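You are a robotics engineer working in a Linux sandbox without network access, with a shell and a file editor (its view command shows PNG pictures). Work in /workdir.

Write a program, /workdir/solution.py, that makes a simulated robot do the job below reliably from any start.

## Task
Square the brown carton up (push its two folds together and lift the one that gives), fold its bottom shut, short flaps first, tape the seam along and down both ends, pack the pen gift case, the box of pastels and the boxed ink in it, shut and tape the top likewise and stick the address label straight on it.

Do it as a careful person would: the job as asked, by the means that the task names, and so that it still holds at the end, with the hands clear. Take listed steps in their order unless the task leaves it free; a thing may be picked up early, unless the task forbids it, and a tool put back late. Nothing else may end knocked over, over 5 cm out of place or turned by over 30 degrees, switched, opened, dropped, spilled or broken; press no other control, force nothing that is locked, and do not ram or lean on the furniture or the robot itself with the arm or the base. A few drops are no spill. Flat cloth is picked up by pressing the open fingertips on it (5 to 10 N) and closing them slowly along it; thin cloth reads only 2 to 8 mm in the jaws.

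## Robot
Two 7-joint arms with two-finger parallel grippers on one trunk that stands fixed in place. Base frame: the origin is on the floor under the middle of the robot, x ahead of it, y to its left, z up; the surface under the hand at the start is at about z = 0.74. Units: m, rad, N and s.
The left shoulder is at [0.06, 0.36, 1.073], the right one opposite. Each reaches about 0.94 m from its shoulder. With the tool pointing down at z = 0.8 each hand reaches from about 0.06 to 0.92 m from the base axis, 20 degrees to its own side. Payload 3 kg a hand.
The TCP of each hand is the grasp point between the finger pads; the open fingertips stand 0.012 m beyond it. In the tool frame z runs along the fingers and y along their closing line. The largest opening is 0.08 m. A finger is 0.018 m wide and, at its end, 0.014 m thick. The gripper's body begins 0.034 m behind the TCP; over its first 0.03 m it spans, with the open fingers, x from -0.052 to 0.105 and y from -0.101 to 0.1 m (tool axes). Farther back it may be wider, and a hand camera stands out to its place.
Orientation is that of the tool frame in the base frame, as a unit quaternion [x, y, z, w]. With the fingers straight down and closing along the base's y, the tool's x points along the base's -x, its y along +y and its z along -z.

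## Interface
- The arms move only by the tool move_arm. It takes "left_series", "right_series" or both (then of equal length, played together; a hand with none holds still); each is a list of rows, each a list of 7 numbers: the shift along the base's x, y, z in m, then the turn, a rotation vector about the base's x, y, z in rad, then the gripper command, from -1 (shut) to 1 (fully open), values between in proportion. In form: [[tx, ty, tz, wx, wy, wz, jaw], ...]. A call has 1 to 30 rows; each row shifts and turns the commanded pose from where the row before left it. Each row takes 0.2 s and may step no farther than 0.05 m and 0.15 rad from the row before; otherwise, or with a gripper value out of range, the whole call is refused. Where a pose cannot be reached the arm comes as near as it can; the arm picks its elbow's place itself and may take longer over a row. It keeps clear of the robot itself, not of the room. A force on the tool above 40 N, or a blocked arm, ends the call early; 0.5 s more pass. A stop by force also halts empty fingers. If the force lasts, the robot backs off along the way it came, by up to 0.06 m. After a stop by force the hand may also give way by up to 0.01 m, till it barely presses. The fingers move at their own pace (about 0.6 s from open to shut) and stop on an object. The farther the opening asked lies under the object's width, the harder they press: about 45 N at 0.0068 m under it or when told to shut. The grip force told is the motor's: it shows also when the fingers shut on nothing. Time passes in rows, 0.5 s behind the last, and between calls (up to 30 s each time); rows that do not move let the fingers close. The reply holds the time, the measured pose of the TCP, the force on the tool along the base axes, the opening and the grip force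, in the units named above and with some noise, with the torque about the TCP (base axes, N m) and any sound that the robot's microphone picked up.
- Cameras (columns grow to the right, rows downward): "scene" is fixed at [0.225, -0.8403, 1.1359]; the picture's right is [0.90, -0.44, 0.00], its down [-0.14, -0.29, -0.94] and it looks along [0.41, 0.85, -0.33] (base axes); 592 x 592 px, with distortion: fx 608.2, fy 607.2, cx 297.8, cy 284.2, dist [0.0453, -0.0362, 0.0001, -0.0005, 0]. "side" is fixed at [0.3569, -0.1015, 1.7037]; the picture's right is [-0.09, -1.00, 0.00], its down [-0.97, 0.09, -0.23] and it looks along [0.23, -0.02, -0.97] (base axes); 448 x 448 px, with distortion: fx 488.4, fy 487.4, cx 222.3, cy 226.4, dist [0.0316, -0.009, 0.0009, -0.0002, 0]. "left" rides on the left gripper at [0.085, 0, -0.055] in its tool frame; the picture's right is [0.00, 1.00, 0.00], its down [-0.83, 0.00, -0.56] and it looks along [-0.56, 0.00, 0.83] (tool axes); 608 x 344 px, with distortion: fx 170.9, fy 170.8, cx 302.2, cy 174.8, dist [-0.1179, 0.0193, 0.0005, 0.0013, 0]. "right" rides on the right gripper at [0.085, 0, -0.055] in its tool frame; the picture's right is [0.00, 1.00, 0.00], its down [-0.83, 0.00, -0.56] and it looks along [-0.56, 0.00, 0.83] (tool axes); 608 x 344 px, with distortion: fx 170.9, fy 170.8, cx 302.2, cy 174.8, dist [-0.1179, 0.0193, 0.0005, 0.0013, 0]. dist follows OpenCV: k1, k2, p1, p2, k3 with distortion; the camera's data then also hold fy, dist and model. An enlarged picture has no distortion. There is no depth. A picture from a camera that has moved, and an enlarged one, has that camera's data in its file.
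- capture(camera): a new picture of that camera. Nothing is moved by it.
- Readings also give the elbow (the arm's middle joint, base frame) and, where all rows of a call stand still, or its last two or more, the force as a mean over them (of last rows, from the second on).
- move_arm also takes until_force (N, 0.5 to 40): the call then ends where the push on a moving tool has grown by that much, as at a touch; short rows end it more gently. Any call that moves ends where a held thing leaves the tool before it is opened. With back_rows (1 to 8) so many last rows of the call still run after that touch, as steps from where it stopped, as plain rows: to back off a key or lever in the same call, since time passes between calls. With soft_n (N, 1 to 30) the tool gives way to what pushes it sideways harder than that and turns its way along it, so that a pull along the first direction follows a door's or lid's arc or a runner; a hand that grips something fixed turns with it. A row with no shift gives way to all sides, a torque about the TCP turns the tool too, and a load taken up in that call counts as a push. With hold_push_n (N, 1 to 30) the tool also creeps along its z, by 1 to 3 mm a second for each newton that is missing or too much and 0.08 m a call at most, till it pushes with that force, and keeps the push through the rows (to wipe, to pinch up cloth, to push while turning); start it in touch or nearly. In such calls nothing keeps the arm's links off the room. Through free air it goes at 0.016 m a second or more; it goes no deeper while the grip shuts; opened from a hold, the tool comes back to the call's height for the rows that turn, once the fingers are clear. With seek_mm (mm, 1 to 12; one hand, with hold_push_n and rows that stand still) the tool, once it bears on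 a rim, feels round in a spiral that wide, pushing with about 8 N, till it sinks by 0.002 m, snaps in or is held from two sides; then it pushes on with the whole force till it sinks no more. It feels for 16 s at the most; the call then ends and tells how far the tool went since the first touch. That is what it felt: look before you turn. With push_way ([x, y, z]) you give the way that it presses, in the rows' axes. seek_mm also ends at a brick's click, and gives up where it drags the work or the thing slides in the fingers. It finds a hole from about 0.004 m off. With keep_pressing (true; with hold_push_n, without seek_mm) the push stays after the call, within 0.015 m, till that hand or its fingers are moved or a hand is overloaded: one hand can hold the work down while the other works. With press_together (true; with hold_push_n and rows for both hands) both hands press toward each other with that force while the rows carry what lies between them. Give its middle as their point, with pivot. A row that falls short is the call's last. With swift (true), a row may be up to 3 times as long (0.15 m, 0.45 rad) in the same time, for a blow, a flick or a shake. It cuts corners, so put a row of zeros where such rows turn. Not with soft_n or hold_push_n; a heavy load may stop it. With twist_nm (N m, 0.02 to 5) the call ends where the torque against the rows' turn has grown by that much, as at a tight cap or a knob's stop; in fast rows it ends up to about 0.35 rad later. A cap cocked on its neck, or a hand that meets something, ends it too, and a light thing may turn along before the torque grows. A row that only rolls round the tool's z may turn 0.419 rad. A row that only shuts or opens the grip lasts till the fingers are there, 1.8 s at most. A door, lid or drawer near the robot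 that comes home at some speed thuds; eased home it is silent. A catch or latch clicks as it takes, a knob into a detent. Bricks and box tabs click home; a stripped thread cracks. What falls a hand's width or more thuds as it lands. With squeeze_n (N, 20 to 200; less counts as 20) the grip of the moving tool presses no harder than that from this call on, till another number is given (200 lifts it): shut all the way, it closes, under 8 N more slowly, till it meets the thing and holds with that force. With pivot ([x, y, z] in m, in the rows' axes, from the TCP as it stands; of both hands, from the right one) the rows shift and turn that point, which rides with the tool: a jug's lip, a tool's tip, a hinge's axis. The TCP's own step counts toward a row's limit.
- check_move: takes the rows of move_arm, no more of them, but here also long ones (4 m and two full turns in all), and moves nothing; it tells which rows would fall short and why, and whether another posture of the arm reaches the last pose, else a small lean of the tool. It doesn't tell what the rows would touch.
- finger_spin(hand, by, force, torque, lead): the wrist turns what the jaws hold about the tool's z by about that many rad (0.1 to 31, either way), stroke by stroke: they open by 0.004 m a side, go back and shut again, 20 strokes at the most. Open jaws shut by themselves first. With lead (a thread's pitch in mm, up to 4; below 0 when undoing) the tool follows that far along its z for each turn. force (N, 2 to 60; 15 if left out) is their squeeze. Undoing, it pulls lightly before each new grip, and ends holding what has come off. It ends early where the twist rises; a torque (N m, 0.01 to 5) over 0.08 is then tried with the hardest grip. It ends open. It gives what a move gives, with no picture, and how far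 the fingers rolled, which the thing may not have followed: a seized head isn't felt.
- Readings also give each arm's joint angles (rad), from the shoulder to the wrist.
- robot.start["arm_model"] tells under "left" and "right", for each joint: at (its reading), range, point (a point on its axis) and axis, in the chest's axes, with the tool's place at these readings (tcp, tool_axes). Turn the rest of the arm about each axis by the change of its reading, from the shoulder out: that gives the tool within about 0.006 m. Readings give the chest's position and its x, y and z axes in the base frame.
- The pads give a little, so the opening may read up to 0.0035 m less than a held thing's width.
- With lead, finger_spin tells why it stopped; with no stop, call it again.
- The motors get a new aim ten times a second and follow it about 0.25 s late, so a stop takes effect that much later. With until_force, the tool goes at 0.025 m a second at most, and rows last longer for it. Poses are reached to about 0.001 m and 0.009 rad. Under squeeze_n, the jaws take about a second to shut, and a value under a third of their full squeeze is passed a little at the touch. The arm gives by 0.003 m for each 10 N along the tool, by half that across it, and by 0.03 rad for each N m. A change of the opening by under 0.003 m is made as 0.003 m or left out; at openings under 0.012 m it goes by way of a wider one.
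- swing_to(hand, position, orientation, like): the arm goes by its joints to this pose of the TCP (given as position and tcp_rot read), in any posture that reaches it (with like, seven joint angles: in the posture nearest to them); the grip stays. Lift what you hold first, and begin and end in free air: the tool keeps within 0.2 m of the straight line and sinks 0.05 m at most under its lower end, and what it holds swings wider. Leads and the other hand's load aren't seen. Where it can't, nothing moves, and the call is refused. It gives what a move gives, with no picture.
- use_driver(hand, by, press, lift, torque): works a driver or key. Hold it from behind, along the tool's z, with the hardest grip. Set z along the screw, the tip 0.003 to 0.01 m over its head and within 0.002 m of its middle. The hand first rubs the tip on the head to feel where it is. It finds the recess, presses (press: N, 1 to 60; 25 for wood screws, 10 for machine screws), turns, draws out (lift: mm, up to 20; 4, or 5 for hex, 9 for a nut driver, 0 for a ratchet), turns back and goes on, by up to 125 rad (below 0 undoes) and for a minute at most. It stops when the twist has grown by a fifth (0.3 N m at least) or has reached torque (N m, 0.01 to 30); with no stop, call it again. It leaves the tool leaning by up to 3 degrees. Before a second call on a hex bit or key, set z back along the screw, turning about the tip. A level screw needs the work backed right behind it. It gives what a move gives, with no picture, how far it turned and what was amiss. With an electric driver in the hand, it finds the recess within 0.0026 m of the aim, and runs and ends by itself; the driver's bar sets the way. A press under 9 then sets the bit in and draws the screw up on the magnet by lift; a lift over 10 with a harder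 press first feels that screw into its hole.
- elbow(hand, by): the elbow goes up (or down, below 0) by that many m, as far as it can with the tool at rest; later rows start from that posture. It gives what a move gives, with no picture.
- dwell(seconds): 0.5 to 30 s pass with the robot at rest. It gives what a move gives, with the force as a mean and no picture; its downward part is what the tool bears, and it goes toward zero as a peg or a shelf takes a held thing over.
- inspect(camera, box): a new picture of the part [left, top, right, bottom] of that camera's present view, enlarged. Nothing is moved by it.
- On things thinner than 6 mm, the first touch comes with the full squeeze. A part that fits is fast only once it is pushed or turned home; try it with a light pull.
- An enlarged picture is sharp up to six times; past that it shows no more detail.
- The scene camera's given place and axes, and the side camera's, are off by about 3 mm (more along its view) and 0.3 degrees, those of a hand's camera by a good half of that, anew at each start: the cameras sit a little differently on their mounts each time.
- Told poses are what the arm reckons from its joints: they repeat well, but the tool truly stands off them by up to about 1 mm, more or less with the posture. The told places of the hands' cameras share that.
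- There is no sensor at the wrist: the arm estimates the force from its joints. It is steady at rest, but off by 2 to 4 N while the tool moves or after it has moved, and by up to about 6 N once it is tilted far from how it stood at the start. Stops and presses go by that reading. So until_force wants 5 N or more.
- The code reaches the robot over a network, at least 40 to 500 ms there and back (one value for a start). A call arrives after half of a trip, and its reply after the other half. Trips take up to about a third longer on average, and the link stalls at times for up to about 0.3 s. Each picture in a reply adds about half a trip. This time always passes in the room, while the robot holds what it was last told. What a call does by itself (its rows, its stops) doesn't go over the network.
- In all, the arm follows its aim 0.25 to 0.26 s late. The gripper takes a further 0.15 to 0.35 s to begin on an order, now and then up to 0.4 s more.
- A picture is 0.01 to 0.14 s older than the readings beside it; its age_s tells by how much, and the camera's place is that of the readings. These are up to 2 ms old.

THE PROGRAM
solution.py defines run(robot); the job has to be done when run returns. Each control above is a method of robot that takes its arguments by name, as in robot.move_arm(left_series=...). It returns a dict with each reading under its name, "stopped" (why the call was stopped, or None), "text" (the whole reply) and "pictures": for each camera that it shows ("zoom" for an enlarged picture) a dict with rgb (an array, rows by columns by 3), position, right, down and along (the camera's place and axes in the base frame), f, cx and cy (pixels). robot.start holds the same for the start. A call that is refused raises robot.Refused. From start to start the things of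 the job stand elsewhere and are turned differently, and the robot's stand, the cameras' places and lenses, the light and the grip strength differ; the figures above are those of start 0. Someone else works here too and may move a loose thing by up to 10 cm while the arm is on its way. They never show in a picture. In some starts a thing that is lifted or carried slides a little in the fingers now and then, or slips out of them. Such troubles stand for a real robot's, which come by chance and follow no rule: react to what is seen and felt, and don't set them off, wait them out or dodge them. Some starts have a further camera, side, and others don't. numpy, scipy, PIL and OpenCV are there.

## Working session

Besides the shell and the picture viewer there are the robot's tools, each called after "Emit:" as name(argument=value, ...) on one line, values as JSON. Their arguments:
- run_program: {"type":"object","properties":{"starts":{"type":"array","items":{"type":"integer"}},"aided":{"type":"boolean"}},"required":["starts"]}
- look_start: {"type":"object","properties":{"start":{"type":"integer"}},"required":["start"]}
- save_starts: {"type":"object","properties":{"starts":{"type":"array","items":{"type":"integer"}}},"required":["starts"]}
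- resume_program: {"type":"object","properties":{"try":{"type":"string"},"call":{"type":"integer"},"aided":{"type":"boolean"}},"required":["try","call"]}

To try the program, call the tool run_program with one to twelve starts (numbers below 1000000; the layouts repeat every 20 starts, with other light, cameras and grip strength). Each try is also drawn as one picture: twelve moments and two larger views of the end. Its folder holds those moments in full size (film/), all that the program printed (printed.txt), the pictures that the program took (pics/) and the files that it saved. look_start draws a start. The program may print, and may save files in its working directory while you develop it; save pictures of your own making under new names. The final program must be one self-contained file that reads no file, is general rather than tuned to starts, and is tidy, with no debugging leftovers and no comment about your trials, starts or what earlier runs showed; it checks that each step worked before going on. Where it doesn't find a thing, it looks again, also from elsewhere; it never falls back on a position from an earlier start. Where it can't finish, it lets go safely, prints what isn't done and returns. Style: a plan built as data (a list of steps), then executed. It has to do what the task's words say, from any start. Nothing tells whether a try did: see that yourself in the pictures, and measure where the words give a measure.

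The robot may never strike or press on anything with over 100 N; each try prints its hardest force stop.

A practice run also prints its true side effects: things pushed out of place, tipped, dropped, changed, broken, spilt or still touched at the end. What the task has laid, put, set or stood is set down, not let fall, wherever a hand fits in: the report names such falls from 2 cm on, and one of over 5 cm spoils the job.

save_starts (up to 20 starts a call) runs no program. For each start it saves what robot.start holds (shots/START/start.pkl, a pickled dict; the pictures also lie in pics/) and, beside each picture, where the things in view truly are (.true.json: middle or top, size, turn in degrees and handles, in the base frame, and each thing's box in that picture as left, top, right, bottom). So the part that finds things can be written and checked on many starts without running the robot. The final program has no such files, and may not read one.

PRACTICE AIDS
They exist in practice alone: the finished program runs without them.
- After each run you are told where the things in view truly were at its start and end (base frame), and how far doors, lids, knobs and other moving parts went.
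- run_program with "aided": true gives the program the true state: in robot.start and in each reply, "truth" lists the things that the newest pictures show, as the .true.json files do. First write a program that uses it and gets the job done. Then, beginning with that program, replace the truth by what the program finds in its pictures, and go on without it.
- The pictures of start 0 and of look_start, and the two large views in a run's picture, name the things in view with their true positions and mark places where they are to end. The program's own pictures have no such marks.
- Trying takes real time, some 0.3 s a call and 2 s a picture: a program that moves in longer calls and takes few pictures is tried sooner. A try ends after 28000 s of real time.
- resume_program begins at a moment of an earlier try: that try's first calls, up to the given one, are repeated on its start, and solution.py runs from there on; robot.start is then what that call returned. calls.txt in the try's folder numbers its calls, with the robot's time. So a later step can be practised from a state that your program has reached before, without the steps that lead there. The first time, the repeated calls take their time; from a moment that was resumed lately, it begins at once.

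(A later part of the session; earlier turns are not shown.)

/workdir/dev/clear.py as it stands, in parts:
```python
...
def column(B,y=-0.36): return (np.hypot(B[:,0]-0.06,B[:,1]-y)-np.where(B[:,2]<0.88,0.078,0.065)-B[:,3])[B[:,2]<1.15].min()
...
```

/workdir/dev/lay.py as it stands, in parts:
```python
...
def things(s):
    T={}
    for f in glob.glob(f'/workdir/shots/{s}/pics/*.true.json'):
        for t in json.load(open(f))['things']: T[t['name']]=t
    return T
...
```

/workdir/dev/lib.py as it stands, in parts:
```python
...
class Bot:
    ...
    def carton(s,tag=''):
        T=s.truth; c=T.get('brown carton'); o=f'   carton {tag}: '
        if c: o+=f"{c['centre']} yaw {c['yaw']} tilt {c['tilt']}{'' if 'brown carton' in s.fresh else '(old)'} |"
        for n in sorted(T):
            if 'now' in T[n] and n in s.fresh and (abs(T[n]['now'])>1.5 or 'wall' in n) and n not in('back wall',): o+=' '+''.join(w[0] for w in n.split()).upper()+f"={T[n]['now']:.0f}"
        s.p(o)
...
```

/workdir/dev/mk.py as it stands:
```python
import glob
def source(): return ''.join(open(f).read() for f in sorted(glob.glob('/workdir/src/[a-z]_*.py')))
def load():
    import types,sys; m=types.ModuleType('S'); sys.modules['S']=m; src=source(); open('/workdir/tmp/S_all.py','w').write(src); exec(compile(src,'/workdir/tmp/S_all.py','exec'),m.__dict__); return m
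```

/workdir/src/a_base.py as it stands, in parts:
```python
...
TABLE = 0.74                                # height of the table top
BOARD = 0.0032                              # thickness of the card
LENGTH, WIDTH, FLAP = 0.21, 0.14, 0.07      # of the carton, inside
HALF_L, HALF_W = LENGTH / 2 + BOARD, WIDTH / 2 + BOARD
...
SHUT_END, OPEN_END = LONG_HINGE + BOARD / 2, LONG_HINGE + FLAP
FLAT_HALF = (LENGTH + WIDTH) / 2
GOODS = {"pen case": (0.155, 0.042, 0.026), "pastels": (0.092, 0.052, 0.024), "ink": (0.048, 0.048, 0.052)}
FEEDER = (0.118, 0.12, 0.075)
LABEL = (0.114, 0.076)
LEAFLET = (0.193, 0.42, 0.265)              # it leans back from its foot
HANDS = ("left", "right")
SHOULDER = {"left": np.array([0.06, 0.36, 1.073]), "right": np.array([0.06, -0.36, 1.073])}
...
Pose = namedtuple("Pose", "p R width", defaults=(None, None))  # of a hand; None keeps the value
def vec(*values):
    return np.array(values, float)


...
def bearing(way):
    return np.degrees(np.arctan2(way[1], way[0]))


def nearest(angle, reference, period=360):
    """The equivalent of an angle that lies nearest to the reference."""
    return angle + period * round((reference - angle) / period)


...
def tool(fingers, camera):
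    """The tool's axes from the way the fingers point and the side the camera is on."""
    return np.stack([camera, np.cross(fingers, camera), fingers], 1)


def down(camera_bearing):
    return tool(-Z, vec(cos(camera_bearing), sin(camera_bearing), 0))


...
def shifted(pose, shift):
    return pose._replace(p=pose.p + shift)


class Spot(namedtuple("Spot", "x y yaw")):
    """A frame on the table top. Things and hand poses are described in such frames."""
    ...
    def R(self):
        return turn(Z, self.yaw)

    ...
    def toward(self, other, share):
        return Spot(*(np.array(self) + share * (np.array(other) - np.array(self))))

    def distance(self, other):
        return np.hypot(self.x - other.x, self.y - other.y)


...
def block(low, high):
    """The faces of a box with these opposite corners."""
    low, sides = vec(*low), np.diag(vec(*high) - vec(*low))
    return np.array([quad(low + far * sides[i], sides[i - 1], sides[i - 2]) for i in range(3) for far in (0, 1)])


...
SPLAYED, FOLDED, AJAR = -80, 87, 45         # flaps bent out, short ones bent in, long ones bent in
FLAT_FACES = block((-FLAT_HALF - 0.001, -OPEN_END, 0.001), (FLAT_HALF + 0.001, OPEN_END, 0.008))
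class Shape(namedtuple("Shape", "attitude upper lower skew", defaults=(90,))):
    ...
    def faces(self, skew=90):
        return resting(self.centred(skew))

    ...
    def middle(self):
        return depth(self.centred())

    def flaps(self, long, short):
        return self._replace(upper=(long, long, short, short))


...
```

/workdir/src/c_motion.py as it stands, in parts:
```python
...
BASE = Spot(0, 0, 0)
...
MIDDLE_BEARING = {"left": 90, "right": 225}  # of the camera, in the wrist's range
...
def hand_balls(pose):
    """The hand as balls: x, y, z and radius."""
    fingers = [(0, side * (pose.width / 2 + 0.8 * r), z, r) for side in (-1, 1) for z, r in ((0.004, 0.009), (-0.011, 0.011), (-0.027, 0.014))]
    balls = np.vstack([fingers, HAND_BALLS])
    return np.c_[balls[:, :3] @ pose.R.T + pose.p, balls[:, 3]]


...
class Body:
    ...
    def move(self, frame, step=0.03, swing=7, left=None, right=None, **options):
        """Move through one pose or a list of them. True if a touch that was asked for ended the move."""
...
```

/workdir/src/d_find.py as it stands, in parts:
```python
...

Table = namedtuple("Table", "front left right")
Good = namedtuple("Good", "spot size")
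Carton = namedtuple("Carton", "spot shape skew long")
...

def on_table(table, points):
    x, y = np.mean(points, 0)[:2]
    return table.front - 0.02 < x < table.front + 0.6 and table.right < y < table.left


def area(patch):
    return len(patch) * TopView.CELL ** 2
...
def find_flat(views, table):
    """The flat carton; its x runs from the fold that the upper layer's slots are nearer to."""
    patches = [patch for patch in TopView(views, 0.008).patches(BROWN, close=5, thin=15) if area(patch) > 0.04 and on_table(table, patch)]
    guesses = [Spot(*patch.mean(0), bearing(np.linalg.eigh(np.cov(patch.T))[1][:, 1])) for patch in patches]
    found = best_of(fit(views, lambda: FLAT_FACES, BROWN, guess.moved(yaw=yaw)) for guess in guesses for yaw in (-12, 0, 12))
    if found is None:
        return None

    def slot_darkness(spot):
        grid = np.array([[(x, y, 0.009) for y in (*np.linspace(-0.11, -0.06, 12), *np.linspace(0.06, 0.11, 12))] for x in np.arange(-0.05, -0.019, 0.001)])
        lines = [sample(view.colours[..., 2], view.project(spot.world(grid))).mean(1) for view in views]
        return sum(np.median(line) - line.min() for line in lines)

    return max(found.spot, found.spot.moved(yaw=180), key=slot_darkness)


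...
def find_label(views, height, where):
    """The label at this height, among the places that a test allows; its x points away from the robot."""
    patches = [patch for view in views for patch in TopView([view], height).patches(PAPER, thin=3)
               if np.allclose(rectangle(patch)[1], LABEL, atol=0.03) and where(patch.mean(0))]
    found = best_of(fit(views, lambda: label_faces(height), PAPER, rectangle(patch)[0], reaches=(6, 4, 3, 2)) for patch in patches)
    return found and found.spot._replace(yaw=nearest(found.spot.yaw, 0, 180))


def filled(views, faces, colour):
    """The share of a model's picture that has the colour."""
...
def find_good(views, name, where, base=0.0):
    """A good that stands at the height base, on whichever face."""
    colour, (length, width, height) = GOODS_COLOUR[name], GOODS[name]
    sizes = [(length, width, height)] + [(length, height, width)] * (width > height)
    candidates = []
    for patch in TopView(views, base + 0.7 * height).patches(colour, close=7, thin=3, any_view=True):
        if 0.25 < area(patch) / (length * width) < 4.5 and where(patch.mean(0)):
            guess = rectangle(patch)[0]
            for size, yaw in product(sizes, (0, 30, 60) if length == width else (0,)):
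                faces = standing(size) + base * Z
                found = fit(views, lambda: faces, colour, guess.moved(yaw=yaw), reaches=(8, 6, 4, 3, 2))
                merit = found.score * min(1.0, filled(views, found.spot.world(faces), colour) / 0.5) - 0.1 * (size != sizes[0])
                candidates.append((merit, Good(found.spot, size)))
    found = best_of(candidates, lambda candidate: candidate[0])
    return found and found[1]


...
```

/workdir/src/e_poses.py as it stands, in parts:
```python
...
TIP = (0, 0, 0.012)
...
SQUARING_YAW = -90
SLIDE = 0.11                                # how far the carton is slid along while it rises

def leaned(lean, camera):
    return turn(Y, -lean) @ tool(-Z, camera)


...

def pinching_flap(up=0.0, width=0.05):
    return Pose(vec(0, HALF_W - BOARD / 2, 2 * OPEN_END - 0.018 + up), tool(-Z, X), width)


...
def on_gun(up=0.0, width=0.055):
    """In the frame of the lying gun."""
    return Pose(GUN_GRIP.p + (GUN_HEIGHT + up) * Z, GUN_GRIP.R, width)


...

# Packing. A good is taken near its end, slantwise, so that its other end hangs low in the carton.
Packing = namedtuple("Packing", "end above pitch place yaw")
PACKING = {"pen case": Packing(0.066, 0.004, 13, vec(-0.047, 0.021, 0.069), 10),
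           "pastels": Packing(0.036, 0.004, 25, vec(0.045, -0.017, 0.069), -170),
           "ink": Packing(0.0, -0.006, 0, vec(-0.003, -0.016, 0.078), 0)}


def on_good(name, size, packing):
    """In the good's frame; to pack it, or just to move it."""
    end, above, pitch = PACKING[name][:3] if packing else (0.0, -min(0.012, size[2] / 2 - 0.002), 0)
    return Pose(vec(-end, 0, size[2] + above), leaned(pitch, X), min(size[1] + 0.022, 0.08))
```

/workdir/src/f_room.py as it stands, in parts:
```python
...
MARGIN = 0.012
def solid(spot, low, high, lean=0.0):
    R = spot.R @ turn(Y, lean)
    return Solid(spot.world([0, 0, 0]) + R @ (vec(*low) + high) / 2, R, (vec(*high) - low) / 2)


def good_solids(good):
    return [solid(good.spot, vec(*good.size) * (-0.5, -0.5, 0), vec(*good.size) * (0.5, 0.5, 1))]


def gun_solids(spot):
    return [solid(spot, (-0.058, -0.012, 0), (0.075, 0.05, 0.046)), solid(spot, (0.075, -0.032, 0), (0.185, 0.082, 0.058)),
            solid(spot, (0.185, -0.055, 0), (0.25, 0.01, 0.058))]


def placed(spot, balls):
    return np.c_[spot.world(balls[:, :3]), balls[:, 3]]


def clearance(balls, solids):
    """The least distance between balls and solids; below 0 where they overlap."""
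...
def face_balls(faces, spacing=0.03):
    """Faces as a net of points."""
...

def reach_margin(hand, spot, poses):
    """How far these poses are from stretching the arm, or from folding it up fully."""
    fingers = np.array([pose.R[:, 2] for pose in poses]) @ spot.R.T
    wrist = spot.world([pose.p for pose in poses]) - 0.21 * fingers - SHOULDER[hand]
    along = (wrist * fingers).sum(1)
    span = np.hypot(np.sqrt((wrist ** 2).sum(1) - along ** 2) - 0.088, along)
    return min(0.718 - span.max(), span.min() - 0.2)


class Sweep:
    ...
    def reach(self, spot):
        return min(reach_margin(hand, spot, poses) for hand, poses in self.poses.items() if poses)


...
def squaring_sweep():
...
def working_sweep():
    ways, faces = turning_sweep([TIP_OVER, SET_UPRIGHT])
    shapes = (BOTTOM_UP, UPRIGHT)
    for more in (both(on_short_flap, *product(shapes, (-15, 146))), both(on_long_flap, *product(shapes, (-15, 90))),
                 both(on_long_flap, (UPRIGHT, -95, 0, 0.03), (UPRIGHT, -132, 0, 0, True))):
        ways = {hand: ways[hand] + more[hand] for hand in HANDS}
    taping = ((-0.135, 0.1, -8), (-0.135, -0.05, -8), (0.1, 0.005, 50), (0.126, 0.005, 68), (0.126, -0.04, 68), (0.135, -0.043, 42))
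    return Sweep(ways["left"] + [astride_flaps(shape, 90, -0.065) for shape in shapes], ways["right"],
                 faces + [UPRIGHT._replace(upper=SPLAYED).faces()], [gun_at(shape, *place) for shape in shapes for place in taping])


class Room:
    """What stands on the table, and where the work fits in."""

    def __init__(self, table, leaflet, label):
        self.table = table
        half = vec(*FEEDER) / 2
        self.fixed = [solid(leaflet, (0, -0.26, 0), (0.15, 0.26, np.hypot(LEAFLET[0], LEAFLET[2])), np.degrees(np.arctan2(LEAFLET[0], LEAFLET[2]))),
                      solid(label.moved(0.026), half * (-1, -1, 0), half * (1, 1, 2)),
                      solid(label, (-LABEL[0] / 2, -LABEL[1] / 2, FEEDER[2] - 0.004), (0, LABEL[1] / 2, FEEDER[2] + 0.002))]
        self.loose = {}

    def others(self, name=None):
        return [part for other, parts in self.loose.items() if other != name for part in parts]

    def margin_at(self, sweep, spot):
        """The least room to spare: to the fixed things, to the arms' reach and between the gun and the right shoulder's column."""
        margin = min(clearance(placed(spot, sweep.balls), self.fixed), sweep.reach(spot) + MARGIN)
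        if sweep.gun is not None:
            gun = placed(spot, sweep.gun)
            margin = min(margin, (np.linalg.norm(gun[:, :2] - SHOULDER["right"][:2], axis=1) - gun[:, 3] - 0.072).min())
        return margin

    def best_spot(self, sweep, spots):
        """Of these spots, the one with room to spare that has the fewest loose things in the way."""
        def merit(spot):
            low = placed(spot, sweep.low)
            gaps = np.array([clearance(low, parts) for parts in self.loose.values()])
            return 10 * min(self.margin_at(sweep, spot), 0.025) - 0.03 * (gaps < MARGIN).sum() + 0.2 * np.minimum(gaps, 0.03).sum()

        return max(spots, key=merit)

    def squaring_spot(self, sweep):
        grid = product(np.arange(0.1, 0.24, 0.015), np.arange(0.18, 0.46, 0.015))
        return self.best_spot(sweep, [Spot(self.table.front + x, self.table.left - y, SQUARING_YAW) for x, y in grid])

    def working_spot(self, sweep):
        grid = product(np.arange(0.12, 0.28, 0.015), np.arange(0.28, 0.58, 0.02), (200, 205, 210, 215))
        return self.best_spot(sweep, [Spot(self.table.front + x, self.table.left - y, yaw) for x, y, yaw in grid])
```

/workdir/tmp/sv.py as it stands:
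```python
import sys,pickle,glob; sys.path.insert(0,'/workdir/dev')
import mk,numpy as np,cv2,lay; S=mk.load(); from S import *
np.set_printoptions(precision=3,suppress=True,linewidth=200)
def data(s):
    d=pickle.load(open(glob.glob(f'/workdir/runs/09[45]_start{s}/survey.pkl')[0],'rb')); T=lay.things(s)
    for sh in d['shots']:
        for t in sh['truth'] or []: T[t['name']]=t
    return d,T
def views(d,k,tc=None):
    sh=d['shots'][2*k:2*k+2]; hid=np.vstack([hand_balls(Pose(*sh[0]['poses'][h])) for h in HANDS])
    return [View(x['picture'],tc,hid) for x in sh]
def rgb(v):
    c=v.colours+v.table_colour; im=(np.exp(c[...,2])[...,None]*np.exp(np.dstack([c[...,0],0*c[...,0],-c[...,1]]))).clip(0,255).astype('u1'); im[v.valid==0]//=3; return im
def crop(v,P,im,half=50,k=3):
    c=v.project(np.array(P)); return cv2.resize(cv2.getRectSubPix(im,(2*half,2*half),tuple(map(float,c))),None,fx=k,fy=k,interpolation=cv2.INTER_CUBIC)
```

```bash
cd /workdir && python3 - <<'EOF'
p='src/f_room.py'; s=open(p).read()
s=s.replace('''def good_solids(good):
    return [solid(good.spot, vec(*good.size) * (-0.5, -0.5, 0), vec(*good.size) * (0.5, 0.5, 1))]


def gun_solids(spot):
    return [solid(spot, (-0.058, -0.012, 0), (0.075, 0.05, 0.046)), solid(spot, (0.075, -0.032, 0), (0.185, 0.082, 0.058)),
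            solid(spot, (0.185, -0.055, 0), (0.25, 0.01, 0.058))]
''','''def solids_of(name, thing):
    if name == GUN:
        boxes = [((-0.058, -0.012, 0), (0.075, 0.03, 0.046)), ((0.075, -0.032, 0), (0.185, 0.082, 0.058)), ((0.185, -0.055, 0), (0.25, 0.01, 0.058))]
    elif name == CARTON:
        boxes = [((-HALF_L, -HALF_W, 0), (HALF_L, HALF_W, SHUT_END + OPEN_END)), ((-HALF_L, -HALF_W - FLAP, 0.09), (HALF_L, HALF_W + FLAP, 0.12))]
    else:
        boxes = [(vec(*thing.size) * (-0.5, -0.5, 0), vec(*thing.size) * (0.5, 0.5, 1))]
    return [solid(thing.spot, *box) for box in boxes]
''')
s=s.replace("UPRIGHT._replace(upper=SPLAYED).faces()","UPRIGHT.flaps(SPLAYED, 0).faces()")
s=s[:s.index("class Room:")]+'''class Room:
    """What stands on the table, and where the work fits in."""

    def __init__(self, table, leaflet, label):
        self.table = table
        half = vec(*FEEDER) / 2
        self.fixed = [solid(leaflet, (0, -0.26, 0), (0.15, 0.26, np.hypot(LEAFLET[0], LEAFLET[2])), np.degrees(np.arctan2(LEAFLET[0], LEAFLET[2]))),
                      solid(label.moved(0.026), half * (-1, -1, 0), half * (1, 1, 2)),
                      solid(label, (-LABEL[0] / 2, -LABEL[1] / 2, FEEDER[2] - 0.004), (0, LABEL[1] / 2, FEEDER[2] + 0.002))]
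        self.loose = {}

    def besides(self, name):
        return self.fixed + [part for other, thing in self.loose.items() if other != name for part in solids_of(other, thing)]

    def margin_at(self, sweep, spot):
        """The least room to spare: to the fixed things, to the arms' reach and between the gun and the right shoulder's column."""
        margin = min(clearance(placed(spot, sweep.balls), self.fixed), sweep.reach(spot) + MARGIN)
        if sweep.gun is not None:
            gun = placed(spot, sweep.gun)
            margin = min(margin, (np.linalg.norm(gun[:, :2] - SHOULDER["right"][:2], axis=1) - gun[:, 3] - 0.072).min())
        return margin

    def best_spot(self, sweep, spots, near):
        """Of these spots, one with room to spare that has few loose things in the way."""
        loose = [solids_of(name, thing) for name, thing in self.loose.items()]
        bother = vec(*[0.02 if name == GUN else 0.06 for name in self.loose])

        def merit(spot):
            low = placed(spot, sweep.low)
            gaps = np.array([clearance(low, parts) for parts in loose])
            return (10 * min(self.margin_at(sweep, spot), 0.025) - bother @ (gaps < MARGIN)
                    + 5 * bother @ np.minimum(gaps, 0.03) - 0.1 * spot.distance(near))

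        return max(spots, key=merit)

    def working_spot(self, sweep):
        grid = product(np.arange(0.12, 0.28, 0.015), np.arange(0.28, 0.58, 0.02), (200, 205, 210, 215))
        return self.best_spot(sweep, [Spot(self.table.front + x, self.table.left - y, yaw) for x, y, yaw in grid], Spot(0.5, -0.2, 0))

    def squaring_spot(self, sweep, working):
        grid = product(np.arange(0.12, 0.24, 0.015), np.arange(0.18, 0.46, 0.015))
        spots = [Spot(self.table.front + x, self.table.left - y, SQUARING_YAW) for x, y in grid]
        return self.best_spot(sweep, spots, working._replace(y=working.y + SLIDE + LENGTH / 2))

    def drag_way(self, start, end):
        """Spots on a way for the flat carton that keeps it clear of other things."""
        solids, end = self.besides(GUN), end._replace(yaw=nearest(end.yaw, start.yaw))

        def way(share, turned, nearer):
            x, y, _ = start.toward(end, share)
            via = Spot(max(x - nearer, self.table.front + 0.08), y, start.toward(end, turned).yaw)
            return [a.toward(b, part) for a, b in ((start, via), (via, end)) for part in (0.25, 0.5, 0.75, 1)]

        ways = [way(*choice) for choice in product((0.5, 1, 0), (0.5, 0, 1), (0, 0.04))]
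        return max(ways, key=lambda spots: sum(min(clearance(placed(spot, FLAT_BALLS), solids), 0.015) for spot in spots))

    def grasp(self, name, good, packing):
        """The frame in which the left hand best takes a good, and the room that it has there."""
        pose, solids = on_good(name, good.size, packing), self.besides(name)
        spots = [good.spot.moved(yaw=yaw) for yaw in range(0, 360, 90 if good.size[0] == good.size[1] else 180)]
        spots = [spot._replace(yaw=nearest(spot.yaw, MIDDLE_BEARING["left"])) for spot in spots]
        balls = np.vstack([hand_balls(shifted(pose, up * Z)) for up in (0, 0.03, 0.06, 0.1)])
        rooms = [(spot, min(clearance(placed(spot, balls), solids), reach_margin("left", spot, [pose]) + MARGIN))
                 for spot in spots if abs(spot.yaw - MIDDLE_BEARING["left"]) < 140]
        return max(rooms, key=lambda room: min(room[1], 0.015) - 1e-5 * abs(room[0].yaw - 130))

    def parking(self, name, busy):
        """A spot near a loose thing where it is clear of the work and can be taken again."""
        thing, solids = self.loose[name], self.besides(name)

        def merit(spot):
            moved = thing._replace(spot=spot)
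            parts = solids_of(name, moved)
            if not all(self.table.front + 0.04 < x < self.table.front + 0.55 and self.table.right + 0.035 < y < self.table.left - 0.035
                       for x, y, _ in (part.middle for part in parts)):
                return -1.0
            outline = np.vstack([face_balls(block(-half, half) @ R.T + middle) for middle, R, half in parts])
            room = min(clearance(busy, parts), clearance(outline, solids), 0.02)
            if name != GUN and room > 0:
                room = min(room, self.grasp(name, moved, True)[1], self.grasp(name, moved, False)[1])
            return room - 0.02 * spot.distance(thing.spot)

        shifts = product(np.arange(-0.24, 0.25, 0.02), repeat=2)
        return max((Spot(thing.spot.x + x, thing.spot.y + y, thing.spot.yaw) for x, y in shifts), key=merit)
'''
s=s.replace('''def reach_margin(''','''FLAT_BALLS = face_balls(FLAT_FACES[-1:])


def reach_margin(''')
open(p,'w').write(s)
p='src/a_base.py'; s=open(p).read()
s=s.replace('''HANDS = ("left", "right")''','''CARTON, GUN = "carton", "tape gun"
HANDS = ("left", "right")''')
open(p,'w').write(s)
p='src/d_find.py'; s=open(p).read()
s=s.replace('Good = namedtuple("Good", "spot size")','Thing = namedtuple("Thing", "spot size", defaults=(None,))').replace("Good(found.spot","Thing(found.spot")
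s=s.replace('''    return found and found.spot


def find_carton''','''    return found and Thing(found.spot)


def find_carton''')
open(p,'w').write(s)
p='src/e_poses.py'; s=open(p).read()
s=s.replace('''def pinching_flap(up=0.0, width=0.05):
    return Pose(vec(0, HALF_W - BOARD / 2, 2 * OPEN_END - 0.018 + up), tool(-Z, X), width)''','''def pinching_flap(shape, up, width):
    return Pose(vec(0, HALF_W - BOARD / 2, shape.middle + OPEN_END - 0.018 + up), tool(-Z, X), width)''')
s=s.replace('''def leaned(lean, camera):''','''def on_flat(height):
    """In the frame of the flat carton's middle."""
    return Pose(height * Z, tool(-Z, -Y), 0.08)


def leaned(lean, camera):''')
open(p,'w').write(s)
EOF
cd tmp && cat > t9.py <<'EOF'
from sv import *
import time
sc=pickle.load(open('scenes.pkl','rb'))
SQ,WK=squaring_sweep(),working_sweep()
def room(c):
    r=Room(Table(*c['tb']),Spot(*c['lf']),Spot(*c['lab']))
    r.loose={n:Thing(Spot(*g),GOODS[n]) for n,g in c['goods'].items()}; r.loose[GUN]=Thing(Spot(*c['gun'])); return r
if __name__=='__main__':
  for s,c in sc.items():
    r=room(c); t=time.time(); o=f"{s:2d} L{c['lf'][0]-c['tb'][0]:.2f}"
    wk=r.working_spot(WK); sq=r.squaring_spot(SQ,wk); way=r.drag_way(Spot(*c['fl']),sq.moved(FLAT_HALF))
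    for sw,sp in((SQ,sq),(WK,wk)):
        o+=f" | {sp.x:.2f} {sp.y:.2f} {sp.yaw} m{r.margin_at(sw,sp)*1000:.0f}"
    busy=np.vstack([placed(sq,SQ.low),placed(wk,WK.low)]+[placed(p,FLAT_BALLS) for p in way])
    o+=f" drag {min(clearance(placed(p,FLAT_BALLS),r.besides(GUN)) for p in way)*1000:.0f}"
    for n,th in list(r.loose.items()):
        g=clearance(busy,solids_of(n,th))
        if g<MARGIN*0.7:
            p=r.parking(n,busy); r.loose[n]=th._replace(spot=p); o+=f" {n[:3]}:{g*1000:.0f}>({p.x-th.spot.x:.2f},{p.y-th.spot.y:.2f}){clearance(busy,solids_of(n,r.loose[n]))*1000:.0f}"
    r.loose[CARTON]=Thing(wk); o+=' G'
    for n in GOODS:
        sp,g=r.grasp(n,r.loose[n],True); o+=f" {sp.yaw:.0f}:{g*1000:.0f}"; del r.loose[n]
    print(o,f'{time.time()-t:.1f}s')
EOF
python3 t9.py
```

```text
 0 L0.43 | 0.53 -0.11 -90 m49 | 0.53 -0.25 210 m26 drag 16 tap:-12>(0.08,-0.04)22 G 95:25 54:3 187:17 1.7s
 1 L0.43 | 0.43 -0.20 -90 m27 | 0.50 -0.28 215 m36 drag 22 tap:-12>(0.18,-0.04)10 G 68:45 206:-20 2:13 1.7s
 2 L0.43 | 0.48 -0.07 -90 m116 | 0.50 -0.19 215 m53 drag 30 tap:-31>(0.16,-0.10)11 G 93:15 72:24 36:22 1.8s
 3 L0.43 | 0.43 -0.21 -90 m54 | 0.50 -0.25 215 m50 drag 50 tap:-12>(0.10,-0.06)12 G 70:29 -23:36 99:3 1.8s
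 4 L0.33 | 0.43 -0.13 -90 m89 | 0.45 -0.28 210 m7 drag 30 tap:-12>(0.08,-0.06)21 G 82:1 -27:44 97:17 1.8s
 5 L0.42 | 0.40 -0.02 -90 m56 | 0.46 -0.21 215 m26 drag 38 tap:-31>(0.18,-0.10)-1 G 89:37 80:5 201:34 1.8s
 6 L0.44 | 0.54 -0.12 -90 m29 | 0.54 -0.19 200 m29 drag 35 ink:-25>(0.12,0.20)66 tap:-12>(0.10,-0.04)27 G 59:11 80:-40 103:26 2.1s
 7 L0.42 | 0.39 -0.06 -90 m49 | 0.46 -0.22 215 m26 drag 36 tap:-18>(0.04,-0.06)1 G 87:11 -32:42 206:7 1.8s
 8 L0.45 | 0.51 -0.28 -90 m25 | 0.52 -0.26 215 m33 drag 26 ink:-15>(0.10,-0.02)20 tap:-23>(0.16,-0.02)-9 G 86:-0 95:-12 204:-24 2.3s
 9 L0.43 | 0.48 -0.08 -90 m55 | 0.49 -0.25 210 m48 drag 52 tap:-16>(0.16,-0.06)24 G 87:11 2:35 96:13 1.8s
10 L0.39 | 0.43 -0.12 -90 m27 | 0.47 -0.20 215 m26 drag 65 tap:-12>(0.16,-0.04)23 G 64:34 89:-20 85:-8 1.8s
11 L0.46 | 0.48 -0.16 -90 m38 | 0.48 -0.26 215 m43 drag 61 tap:-12>(0.12,-0.06)31 G 76:7 88:-20 75:-0 1.7s
12 L0.34 | 0.46 0.01 -90 m59 | 0.46 -0.09 210 m22 drag 69 tap:-24>(0.10,-0.06)18 G 85:21 109:-14 49:18 1.7s
13 L0.41 | 0.50 -0.19 -90 m48 | 0.50 -0.27 215 m42 drag 43 pen:-4>(-0.00,0.08)23 tap:-24>(0.12,-0.04)21 G 100:20 88:-40 64:20 1.9s
14 L0.45 | 0.53 -0.05 -90 m77 | 0.53 -0.23 210 m38 drag 16 tap:-8>(0.12,-0.08)20 G 78:29 125:-20 150:-0 1.8s
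15 L0.38 | 0.44 -0.13 -90 m100 | 0.47 -0.26 215 m27 drag 63 tap:-3>(0.08,-0.06)22 G 99:11 130:7 77:-2 1.7s
16 L0.43 | 0.55 -0.08 -90 m37 | 0.54 -0.25 215 m29 drag 63 tap:-24>(0.18,-0.06)32 G 87:22 94:-20 76:8 1.7s
17 L0.40 | 0.54 -0.23 -90 m34 | 0.49 -0.26 215 m27 drag 21 ink:-17>(0.06,0.04)15 tap:-36>(0.16,-0.02)-12 G 113:33 14:43 94:5 2.0s
18 L0.39 | 0.45 -0.17 -90 m38 | 0.45 -0.22 215 m26 drag 28 tap:-9>(0.04,-0.04)22 G 113:-43 101:-20 67:-1 1.7s
19 L0.41 | 0.50 -0.11 -90 m39 | 0.53 -0.26 215 m28 drag 27 tap:-24>(0.04,-0.08)8 G 96:-0 66:-13 26:8 1.7s
```

```bash
cd /workdir/tmp && cat > t10.py <<'EOF'
from t9 import *
tiles=[]
def poly(im,px,sol,col):
    c=np.array([[a,b,cz] for a in(-1,1) for b in(-1,1) for cz in(-1,1)])*sol.half@sol.R.T+sol.middle
    cv2.polylines(im,[cv2.convexHull(np.array([px(p) for p in c]))],True,col,1)
for s,c in sc.items():
    r=room(c); wk=r.working_spot(WK); r.loose[CARTON]=Thing(wk); L=c['tb'][1]; f=c['tb'][0]
    im=np.full((250,250,3),255,'u1'); px=lambda p:(int((L+0.05-p[1])*450),int(240-(p[0]-f)*450))
    cv2.line(im,px((f,L)),px((f+0.6,L)),(0,0,0)); cv2.line(im,px((f,L)),px((f,L-0.9)),(0,0,0))
    for so in r.besides(None): poly(im,px,so,(120,120,120))
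    o=f'{s}'
    for n,col in zip(GOODS,((0,160,0),(0,120,255),(255,0,0))):
        th=r.loose[n]; poly(im,px,solids_of(n,th)[0],col)
        sp,g=r.grasp(n,th,True); pose=on_good(n,th.size,True); b=placed(sp,hand_balls(pose))
        if g<0.006:
            for q in b: cv2.circle(im,px(q),int(q[3]*450),col,1)
            o+=f" {n}:{g*1000:.0f} feeder {clearance(b,r.fixed[1:])*1000:.0f}"+''.join(f" {m[:3]} {clearance(b,solids_of(m,t))*1000:.0f}" for m,t in r.loose.items() if m!=n and clearance(b,solids_of(m,t))<0.006)
        del r.loose[n]
    cv2.putText(im,str(s),(3,15),0,0.5,(0,0,255),1); tiles.append(im); print(o)
cv2.imwrite('v.png',np.vstack([np.hstack(tiles[i:i+5]) for i in range(0,20,5)]))
EOF
python3 t10.py
```

```text
0 pastels:3 feeder 3 ink 5
1 pastels:-20 feeder -20
2
3 ink:3 feeder 3
4 pen case:1 feeder 142 car 1
5 pastels:5 feeder 28 ink 5
6 pastels:-40 feeder 41 car -40 ink:-26 feeder 92 car -26
7
8 pen case:-0 feeder 149 car -0 pastels:-12 feeder -12 ink 4 ink:-1 feeder 32 car -1
9
10 pastels:-20 feeder -20 ink:-8 feeder -8
11 pastels:-20 feeder -20 ink 4 ink:-0 feeder 21 car -0
12 pastels:-14 feeder -14
13 pen case:-32 feeder 112 car -32 pastels:-40 feeder 39 ink 5 car -40
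14 pastels:-20 feeder -20 ink:-0 feeder 19
15 ink:-2 feeder 39 car -2
16 pastels:-20 feeder -20 ink 1
17 pastels:6 feeder 80 ink 6
18 pen case:-43 feeder 32 car -43 pastels:-20 feeder -20 car -2 ink:-1 feeder 29 car -1
19 pen case:-0 feeder 91 pas -0 pastels:-13 feeder 73 car -13
```

View /workdir/tmp/v.png

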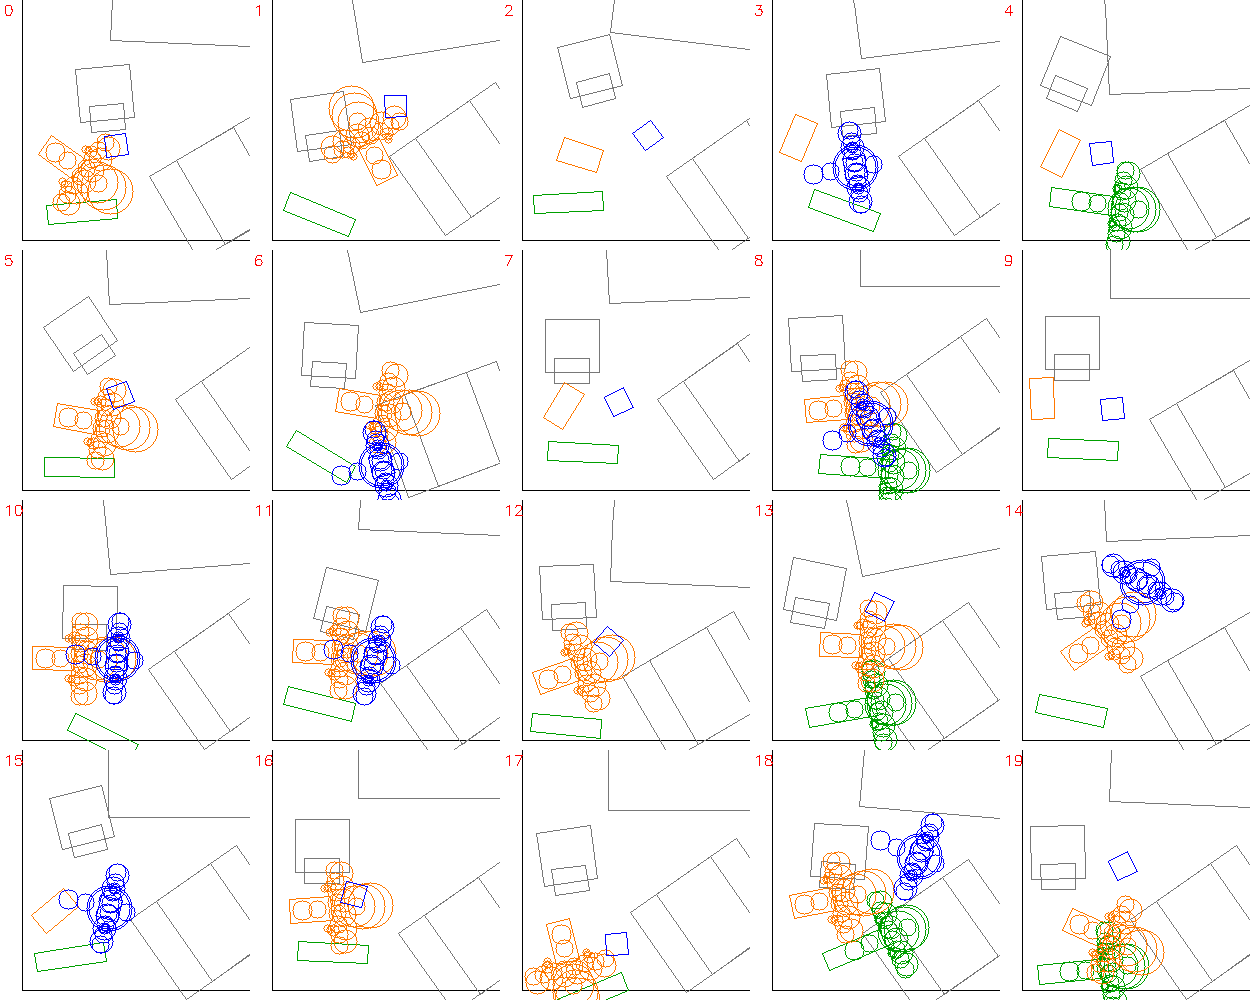

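```bash
cd /workdir && python3 - <<'EOF'
p='src/e_poses.py'; s=open(p).read()
s=s[:s.index("# Packing. A good")]+'''# Packing. A good is taken near its end, slantwise, so that its other end hangs low in the carton.
Packing = namedtuple("Packing", "end above pitch place yaw")
PACKING = {"pen case": Packing(0.066, 0.004, 13, vec(-0.047, 0.021, 0.069), 10),
           "pastels": Packing(0.036, 0.004, 25, vec(0.045, -0.017, 0.069), -170),
           "ink": Packing(0.0, 0.0, 0, vec(-0.003, -0.016, 0.084), 0)}


def on_good(name, size):
    """In the good's frame."""
    end, above, pitch = PACKING[name][:3]
    return Pose(vec(-end, 0, size[2] + above), leaned(pitch, X), size[1] + 0.022)


# A thing is slid over the table between the fingers, or under their tips.
Hold = namedtuple("Hold", "hand pose pinch")
ON_FLAT = Hold("right", Pose(0.02 * Z, down(-90), 0.08), False)


def on_flap(shape):
    return Hold("right", Pose(vec(0, HALF_W - BOARD / 2, shape.middle + OPEN_END - 0.018), down(0), 0.05), True)


def holds_on(name, size):
    if name == GUN:
        return [Hold("right", on_gun(), True)]
    if size[2] > size[1]:
        return [Hold("left", Pose(size[2] * Z, down(camera), size[1] + 0.022), True) for camera in (0, 90, 180, 270)]
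    return [Hold("left", Pose((size[2] + TIP[2]) * Z, down(camera), 0.045), False) for camera in (90, 270)]
'''
s=s.replace('''def on_flat(height):
    """In the frame of the flat carton's middle."""
    return Pose(height * Z, tool(-Z, -Y), 0.08)


''','')
s=s.replace('''def pinching_flap(shape, up, width):
    return Pose(vec(0, HALF_W - BOARD / 2, shape.middle + OPEN_END - 0.018 + up), tool(-Z, X), width)


''','')
open(p,'w').write(s)

p='src/f_room.py'; s=open(p).read()
s=s[:s.index("    def grasp(self")]+'''    def hand_room(self, name, hand, pose, spots):
        """The least room that a hand has at these spots of a thing, and above them."""
        balls = np.vstack([hand_balls(shifted(pose, up * Z)) for up in (0, 0.035, 0.07)])
        turned = max(abs(nearest(spot.yaw + bearing(pose.R[:, 0]) - MIDDLE_BEARING[hand], 0)) for spot in spots)
        return min(clearance(np.vstack([placed(spot, balls) for spot in spots]), self.besides(name)), 0.002 * (145 - turned),
                   *(reach_margin(hand, spot, [pose]) for spot in spots))

    def grasp(self, name, good):
        """The frame in which the left hand best takes a good, and the room that it has there."""
        spots = [good.spot.moved(yaw=yaw) for yaw in range(0, 360, 90 if good.size[0] == good.size[1] else 180)]
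        rooms = [(spot, self.hand_room(name, "left", on_good(name, good.size), [spot])) for spot in spots]
        return max(rooms, key=lambda room: min(room[1], MARGIN) - 1e-5 * abs(nearest(room[0].yaw - 130, 0)))

    def has_room(self, name, thing, busy):
        """How well a loose thing stands: clear of the work, and so that it can be taken."""
        room = clearance(busy, solids_of(name, thing))
        return room if name == GUN or room < 0 else min(room, self.grasp(name, thing)[1])

    def parking(self, name, busy):
        """The shortest slide that gives a loose thing room, as spots on its way and the hold for it."""
        thing, solids, best = self.loose[name], self.besides(name), (-1.0, None, None)
        outline = np.vstack([face_balls(block(-half, half) + middle - TABLE * Z) for middle, _, half in solids_of(name, thing._replace(spot=BASE))])
        steps = np.arange(-0.24, 0.25, 0.02)
        for x, y, yaw in sorted(product(steps, steps, (0, -25, 25, -50, 50)), key=lambda move: np.hypot(*move[:2]) + 0.001 * abs(move[2])):
            end = Spot(thing.spot.x + x, thing.spot.y + y, thing.spot.yaw + yaw)
            if not all(self.table.supports(part.middle) for part in solids_of(name, thing._replace(spot=end))):
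                continue
            room = self.has_room(name, thing._replace(spot=end), busy)
            if room > best[0]:
                way = [thing.spot.toward(end, share) for share in (0, 0.25, 0.5, 0.75, 1)]
                gaps = [clearance(placed(spot, outline), solids) for spot in way]
                hand, hold = max((self.hand_room(name, hold.hand, hold.pose, way), index) for index, hold in enumerate(holds_on(name, thing.size)))
                room = min(room, hand + MARGIN / 2, gaps[-1], min(gaps[1:]) + MARGIN - min(gaps[0], MARGIN / 2))
                best = max(best, (room, way, holds_on(name, thing.size)[hold]), key=lambda choice: choice[0])
            if best[0] > MARGIN:
                break
        return best
'''
open(p,'w').write(s)
p='src/d_find.py'; s=open(p).read()
s=s.replace('''Table = namedtuple("Table", "front left right")
''','''class Table(namedtuple("Table", "front left right")):
    """Where the table top's edges lie."""

    def supports(self, point, inset=0.035):
        return self.front + inset < point[0] < self.front + 0.6 - inset and self.right + inset < point[1] < self.left - inset


''').replace('''def on_table(table, points):
    x, y = np.mean(points, 0)[:2]
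    return table.front - 0.02 < x < table.front + 0.6 and table.right < y < table.left


''','').replace("on_table(table, patch)","table.supports(patch.mean(0), 0)")
open(p,'w').write(s)
EOF
cd tmp && cat > t9.py <<'EOF'
from sv import *
import time
sc=pickle.load(open('scenes.pkl','rb'))
SQ,WK=squaring_sweep(),working_sweep()
def room(c):
    r=Room(Table(*c['tb']),Spot(*c['lf']),Spot(*c['lab']))
    r.loose={n:Thing(Spot(*g),GOODS[n]) for n,g in c['goods'].items()}; r.loose[GUN]=Thing(Spot(*c['gun'])); return r
if __name__=='__main__':
  r=room(sc[15]); print(WK.reach(Spot(0.4985,-0.202,204.5)),WK.reach(Spot(0.51,-0.211,199.5)),r.margin_at(WK,Spot(0.4985,-0.202,204.5)))
  for s,c in sc.items():
    r=room(c); t=time.time(); o=f"{s:2d} L{c['lf'][0]-c['tb'][0]:.2f}"
    def park(n,busy):
        global o
        th=r.loose[n]; g=r.has_room(n,th,busy)
        if g<0.006:
            g2,way,hold=r.parking(n,busy); p=way[-1]; r.loose[n]=th._replace(spot=p); o+=f" {n[:3]}:{g*1000:.0f}>({(p.x-th.spot.x)*100:.0f},{(p.y-th.spot.y)*100:.0f},{p.yaw-th.spot.yaw:.0f}){g2*1000:.0f}"
    wk=r.working_spot(WK); sq=r.squaring_spot(SQ,wk); way=r.drag_way(Spot(*c['fl']),sq.moved(FLAT_HALF))
    for sw,sp in((SQ,sq),(WK,wk)):
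        o+=f" | {sp.x:.2f} {sp.y:.2f} {sp.yaw} m{r.margin_at(sw,sp)*1000:.0f}"
    b1=np.vstack([placed(sq,SQ.low)]+[placed(p,FLAT_BALLS) for p in [Spot(*c['fl'])]+way]); b2=placed(wk,WK.low)
    o+=f" drag {min(clearance(placed(p,FLAT_BALLS),r.besides(GUN)) for p in way)*1000:.0f}"
    park(GUN,b1); r.loose[CARTON]=Thing(wk)
    for n in ('ink','pen case','pastels'): park(n,np.vstack([b1,b2]))
    o+=' |'; park(GUN,b2); o+=' G'
    for n in GOODS:
        sp,g=r.grasp(n,r.loose[n]); o+=f" {g*1000:.0f}"; del r.loose[n]
    print(o,f'{time.time()-t:.1f}s')
EOF
python3 t9.py
```

```text
0.05440562082490408 0.028140817472863122 0.014432424977344122
 0 L0.43 | 0.53 -0.11 -90 m49 | 0.53 -0.25 210 m26 drag 16 tap:-12>(-0,-4,0)13 ink:5>(-0,2,0)16 pas:2>(-2,4,0)13 | tap:-1>(6,-0,0)14 G 27 13 16 1.5s
 1 L0.43 | 0.43 -0.20 -90 m27 | 0.50 -0.28 215 m36 drag 22 tap:-12>(14,-0,0)12 pas:-20>(-4,4,0)-16 | tap:-3>(6,-4,0)13 G 8 -8 13 7.0s
 2 L0.43 | 0.48 -0.07 -90 m116 | 0.50 -0.19 215 m53 drag 30 tap:-25>(14,-10,0)12 | G 15 24 28 2.4s
 3 L0.43 | 0.43 -0.21 -90 m54 | 0.50 -0.25 215 m50 drag 50 tap:-12>(6,-4,0)16 | tap:-1>(4,6,-25)12 G 29 36 9 1.5s
 4 L0.33 | 0.43 -0.13 -90 m89 | 0.45 -0.28 210 m7 drag 30 tap:-12>(-0,-6,0)15 pen:1>(-0,2,0)15 | tap:-1>(6,-0,0)13 G 15 44 21 1.4s
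 5 L0.42 | 0.40 -0.02 -90 m56 | 0.46 -0.21 215 m26 drag 38 tap:-12>(6,-8,0)12 pas:5>(-0,-0,-50)20 | tap:-8>(-16,-2,0)12 G 37 23 38 2.2s
 6 L0.44 | 0.54 -0.12 -90 m29 | 0.54 -0.19 200 m29 drag 35 tap:-12>(8,-6,0)13 ink:-25>(-0,8,0)-14 pen:-8>(2,4,0)-3 pas:-40>(-0,-0,50)-18 | G 5 -10 48 11.9s
 7 L0.42 | 0.39 -0.06 -90 m49 | 0.46 -0.22 215 m26 drag 36 tap:-18>(8,-4,0)19 | tap:-6>(-8,-2,0)15 G 11 42 12 1.5s
 8 L0.45 | 0.51 -0.28 -90 m25 | 0.52 -0.26 215 m33 drag 26 tap:-23>(20,-10,0)1 ink:-15>(-4,12,0)5 pen:-0>(-0,4,25)15 pas:-12>(2,-0,-25)9 | G 38 9 45 8.5s
 9 L0.43 | 0.48 -0.08 -90 m55 | 0.49 -0.25 210 m48 drag 52 tap:-16>(6,-0,0)13 | tap:-6>(8,-4,0)14 G 11 35 18 1.5s
10 L0.39 | 0.43 -0.12 -90 m27 | 0.47 -0.20 215 m26 drag 65 tap:-12>(12,-4,0)18 ink:-7>(-2,-0,0)-1 pas:-20>(-2,2,-50)10 | tap:3>(4,-0,0)23 G 34 12 3 10.0s
11 L0.46 | 0.48 -0.16 -90 m38 | 0.48 -0.26 215 m43 drag 61 tap:-12>(4,-8,25)17 ink:-0>(-0,2,0)6 pas:-20>(6,4,-50)10 | tap:-0>(4,-2,0)14 G 7 10 8 8.0s
12 L0.34 | 0.46 0.01 -90 m59 | 0.46 -0.09 210 m22 drag 69 tap:-24>(10,-6,0)12 pas:-14>(-0,-0,25)17 | G 21 18 24 2.4s
13 L0.41 | 0.50 -0.19 -90 m48 | 0.50 -0.27 215 m42 drag 43 tap:-24>(10,-2,0)12 pen:-4>(-0,2,0)-6 pas:-40>(-0,-0,50)14 | G -25 15 26 3.3s
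14 L0.45 | 0.53 -0.05 -90 m77 | 0.53 -0.23 210 m38 drag 16 tap:1>(4,-0,0)16 ink:-11>(-0,2,0)-5 pas:0>(-0,-0,25)14 | tap:-6>(4,-2,-25)15 G 29 50 -1 7.5s
15 L0.38 | 0.44 -0.13 -90 m100 | 0.47 -0.26 215 m27 drag 63 tap:-3>(-0,-8,25)15 ink:-2>(-0,2,0)4 | tap:-1>(-0,2,-25)17 G 11 10 13 6.2s
16 L0.43 | 0.55 -0.08 -90 m37 | 0.54 -0.25 215 m29 drag 63 tap:-24>(8,-0,0)13 pas:-20>(-0,4,-50)6 | tap:-6>(6,2,-25)13 G 22 6 9 3.3s
17 L0.40 | 0.54 -0.23 -90 m34 | 0.49 -0.26 215 m27 drag 21 tap:-36>(24,-8,25)-8 ink:-17>(6,4,-25)12 | tap:2>(-6,-0,-25)12 G 28 46 22 2.4s
18 L0.39 | 0.45 -0.17 -90 m38 | 0.45 -0.22 215 m26 drag 28 tap:-9>(2,-4,0)12 ink:-1>(-0,2,0)5 pen:-24>(-0,-0,-25)-18 pas:-20>(-0,4,-50)5 | G -41 8 10 13.0s
19 L0.41 | 0.50 -0.11 -90 m39 | 0.53 -0.26 215 m28 drag 27 tap:-24>(8,-2,-25)13 pen:-0>(-0,-2,0)13 pas:-13>(2,4,0)22 | tap:1>(-6,-2,0)12 G 15 26 14 1.5s
```

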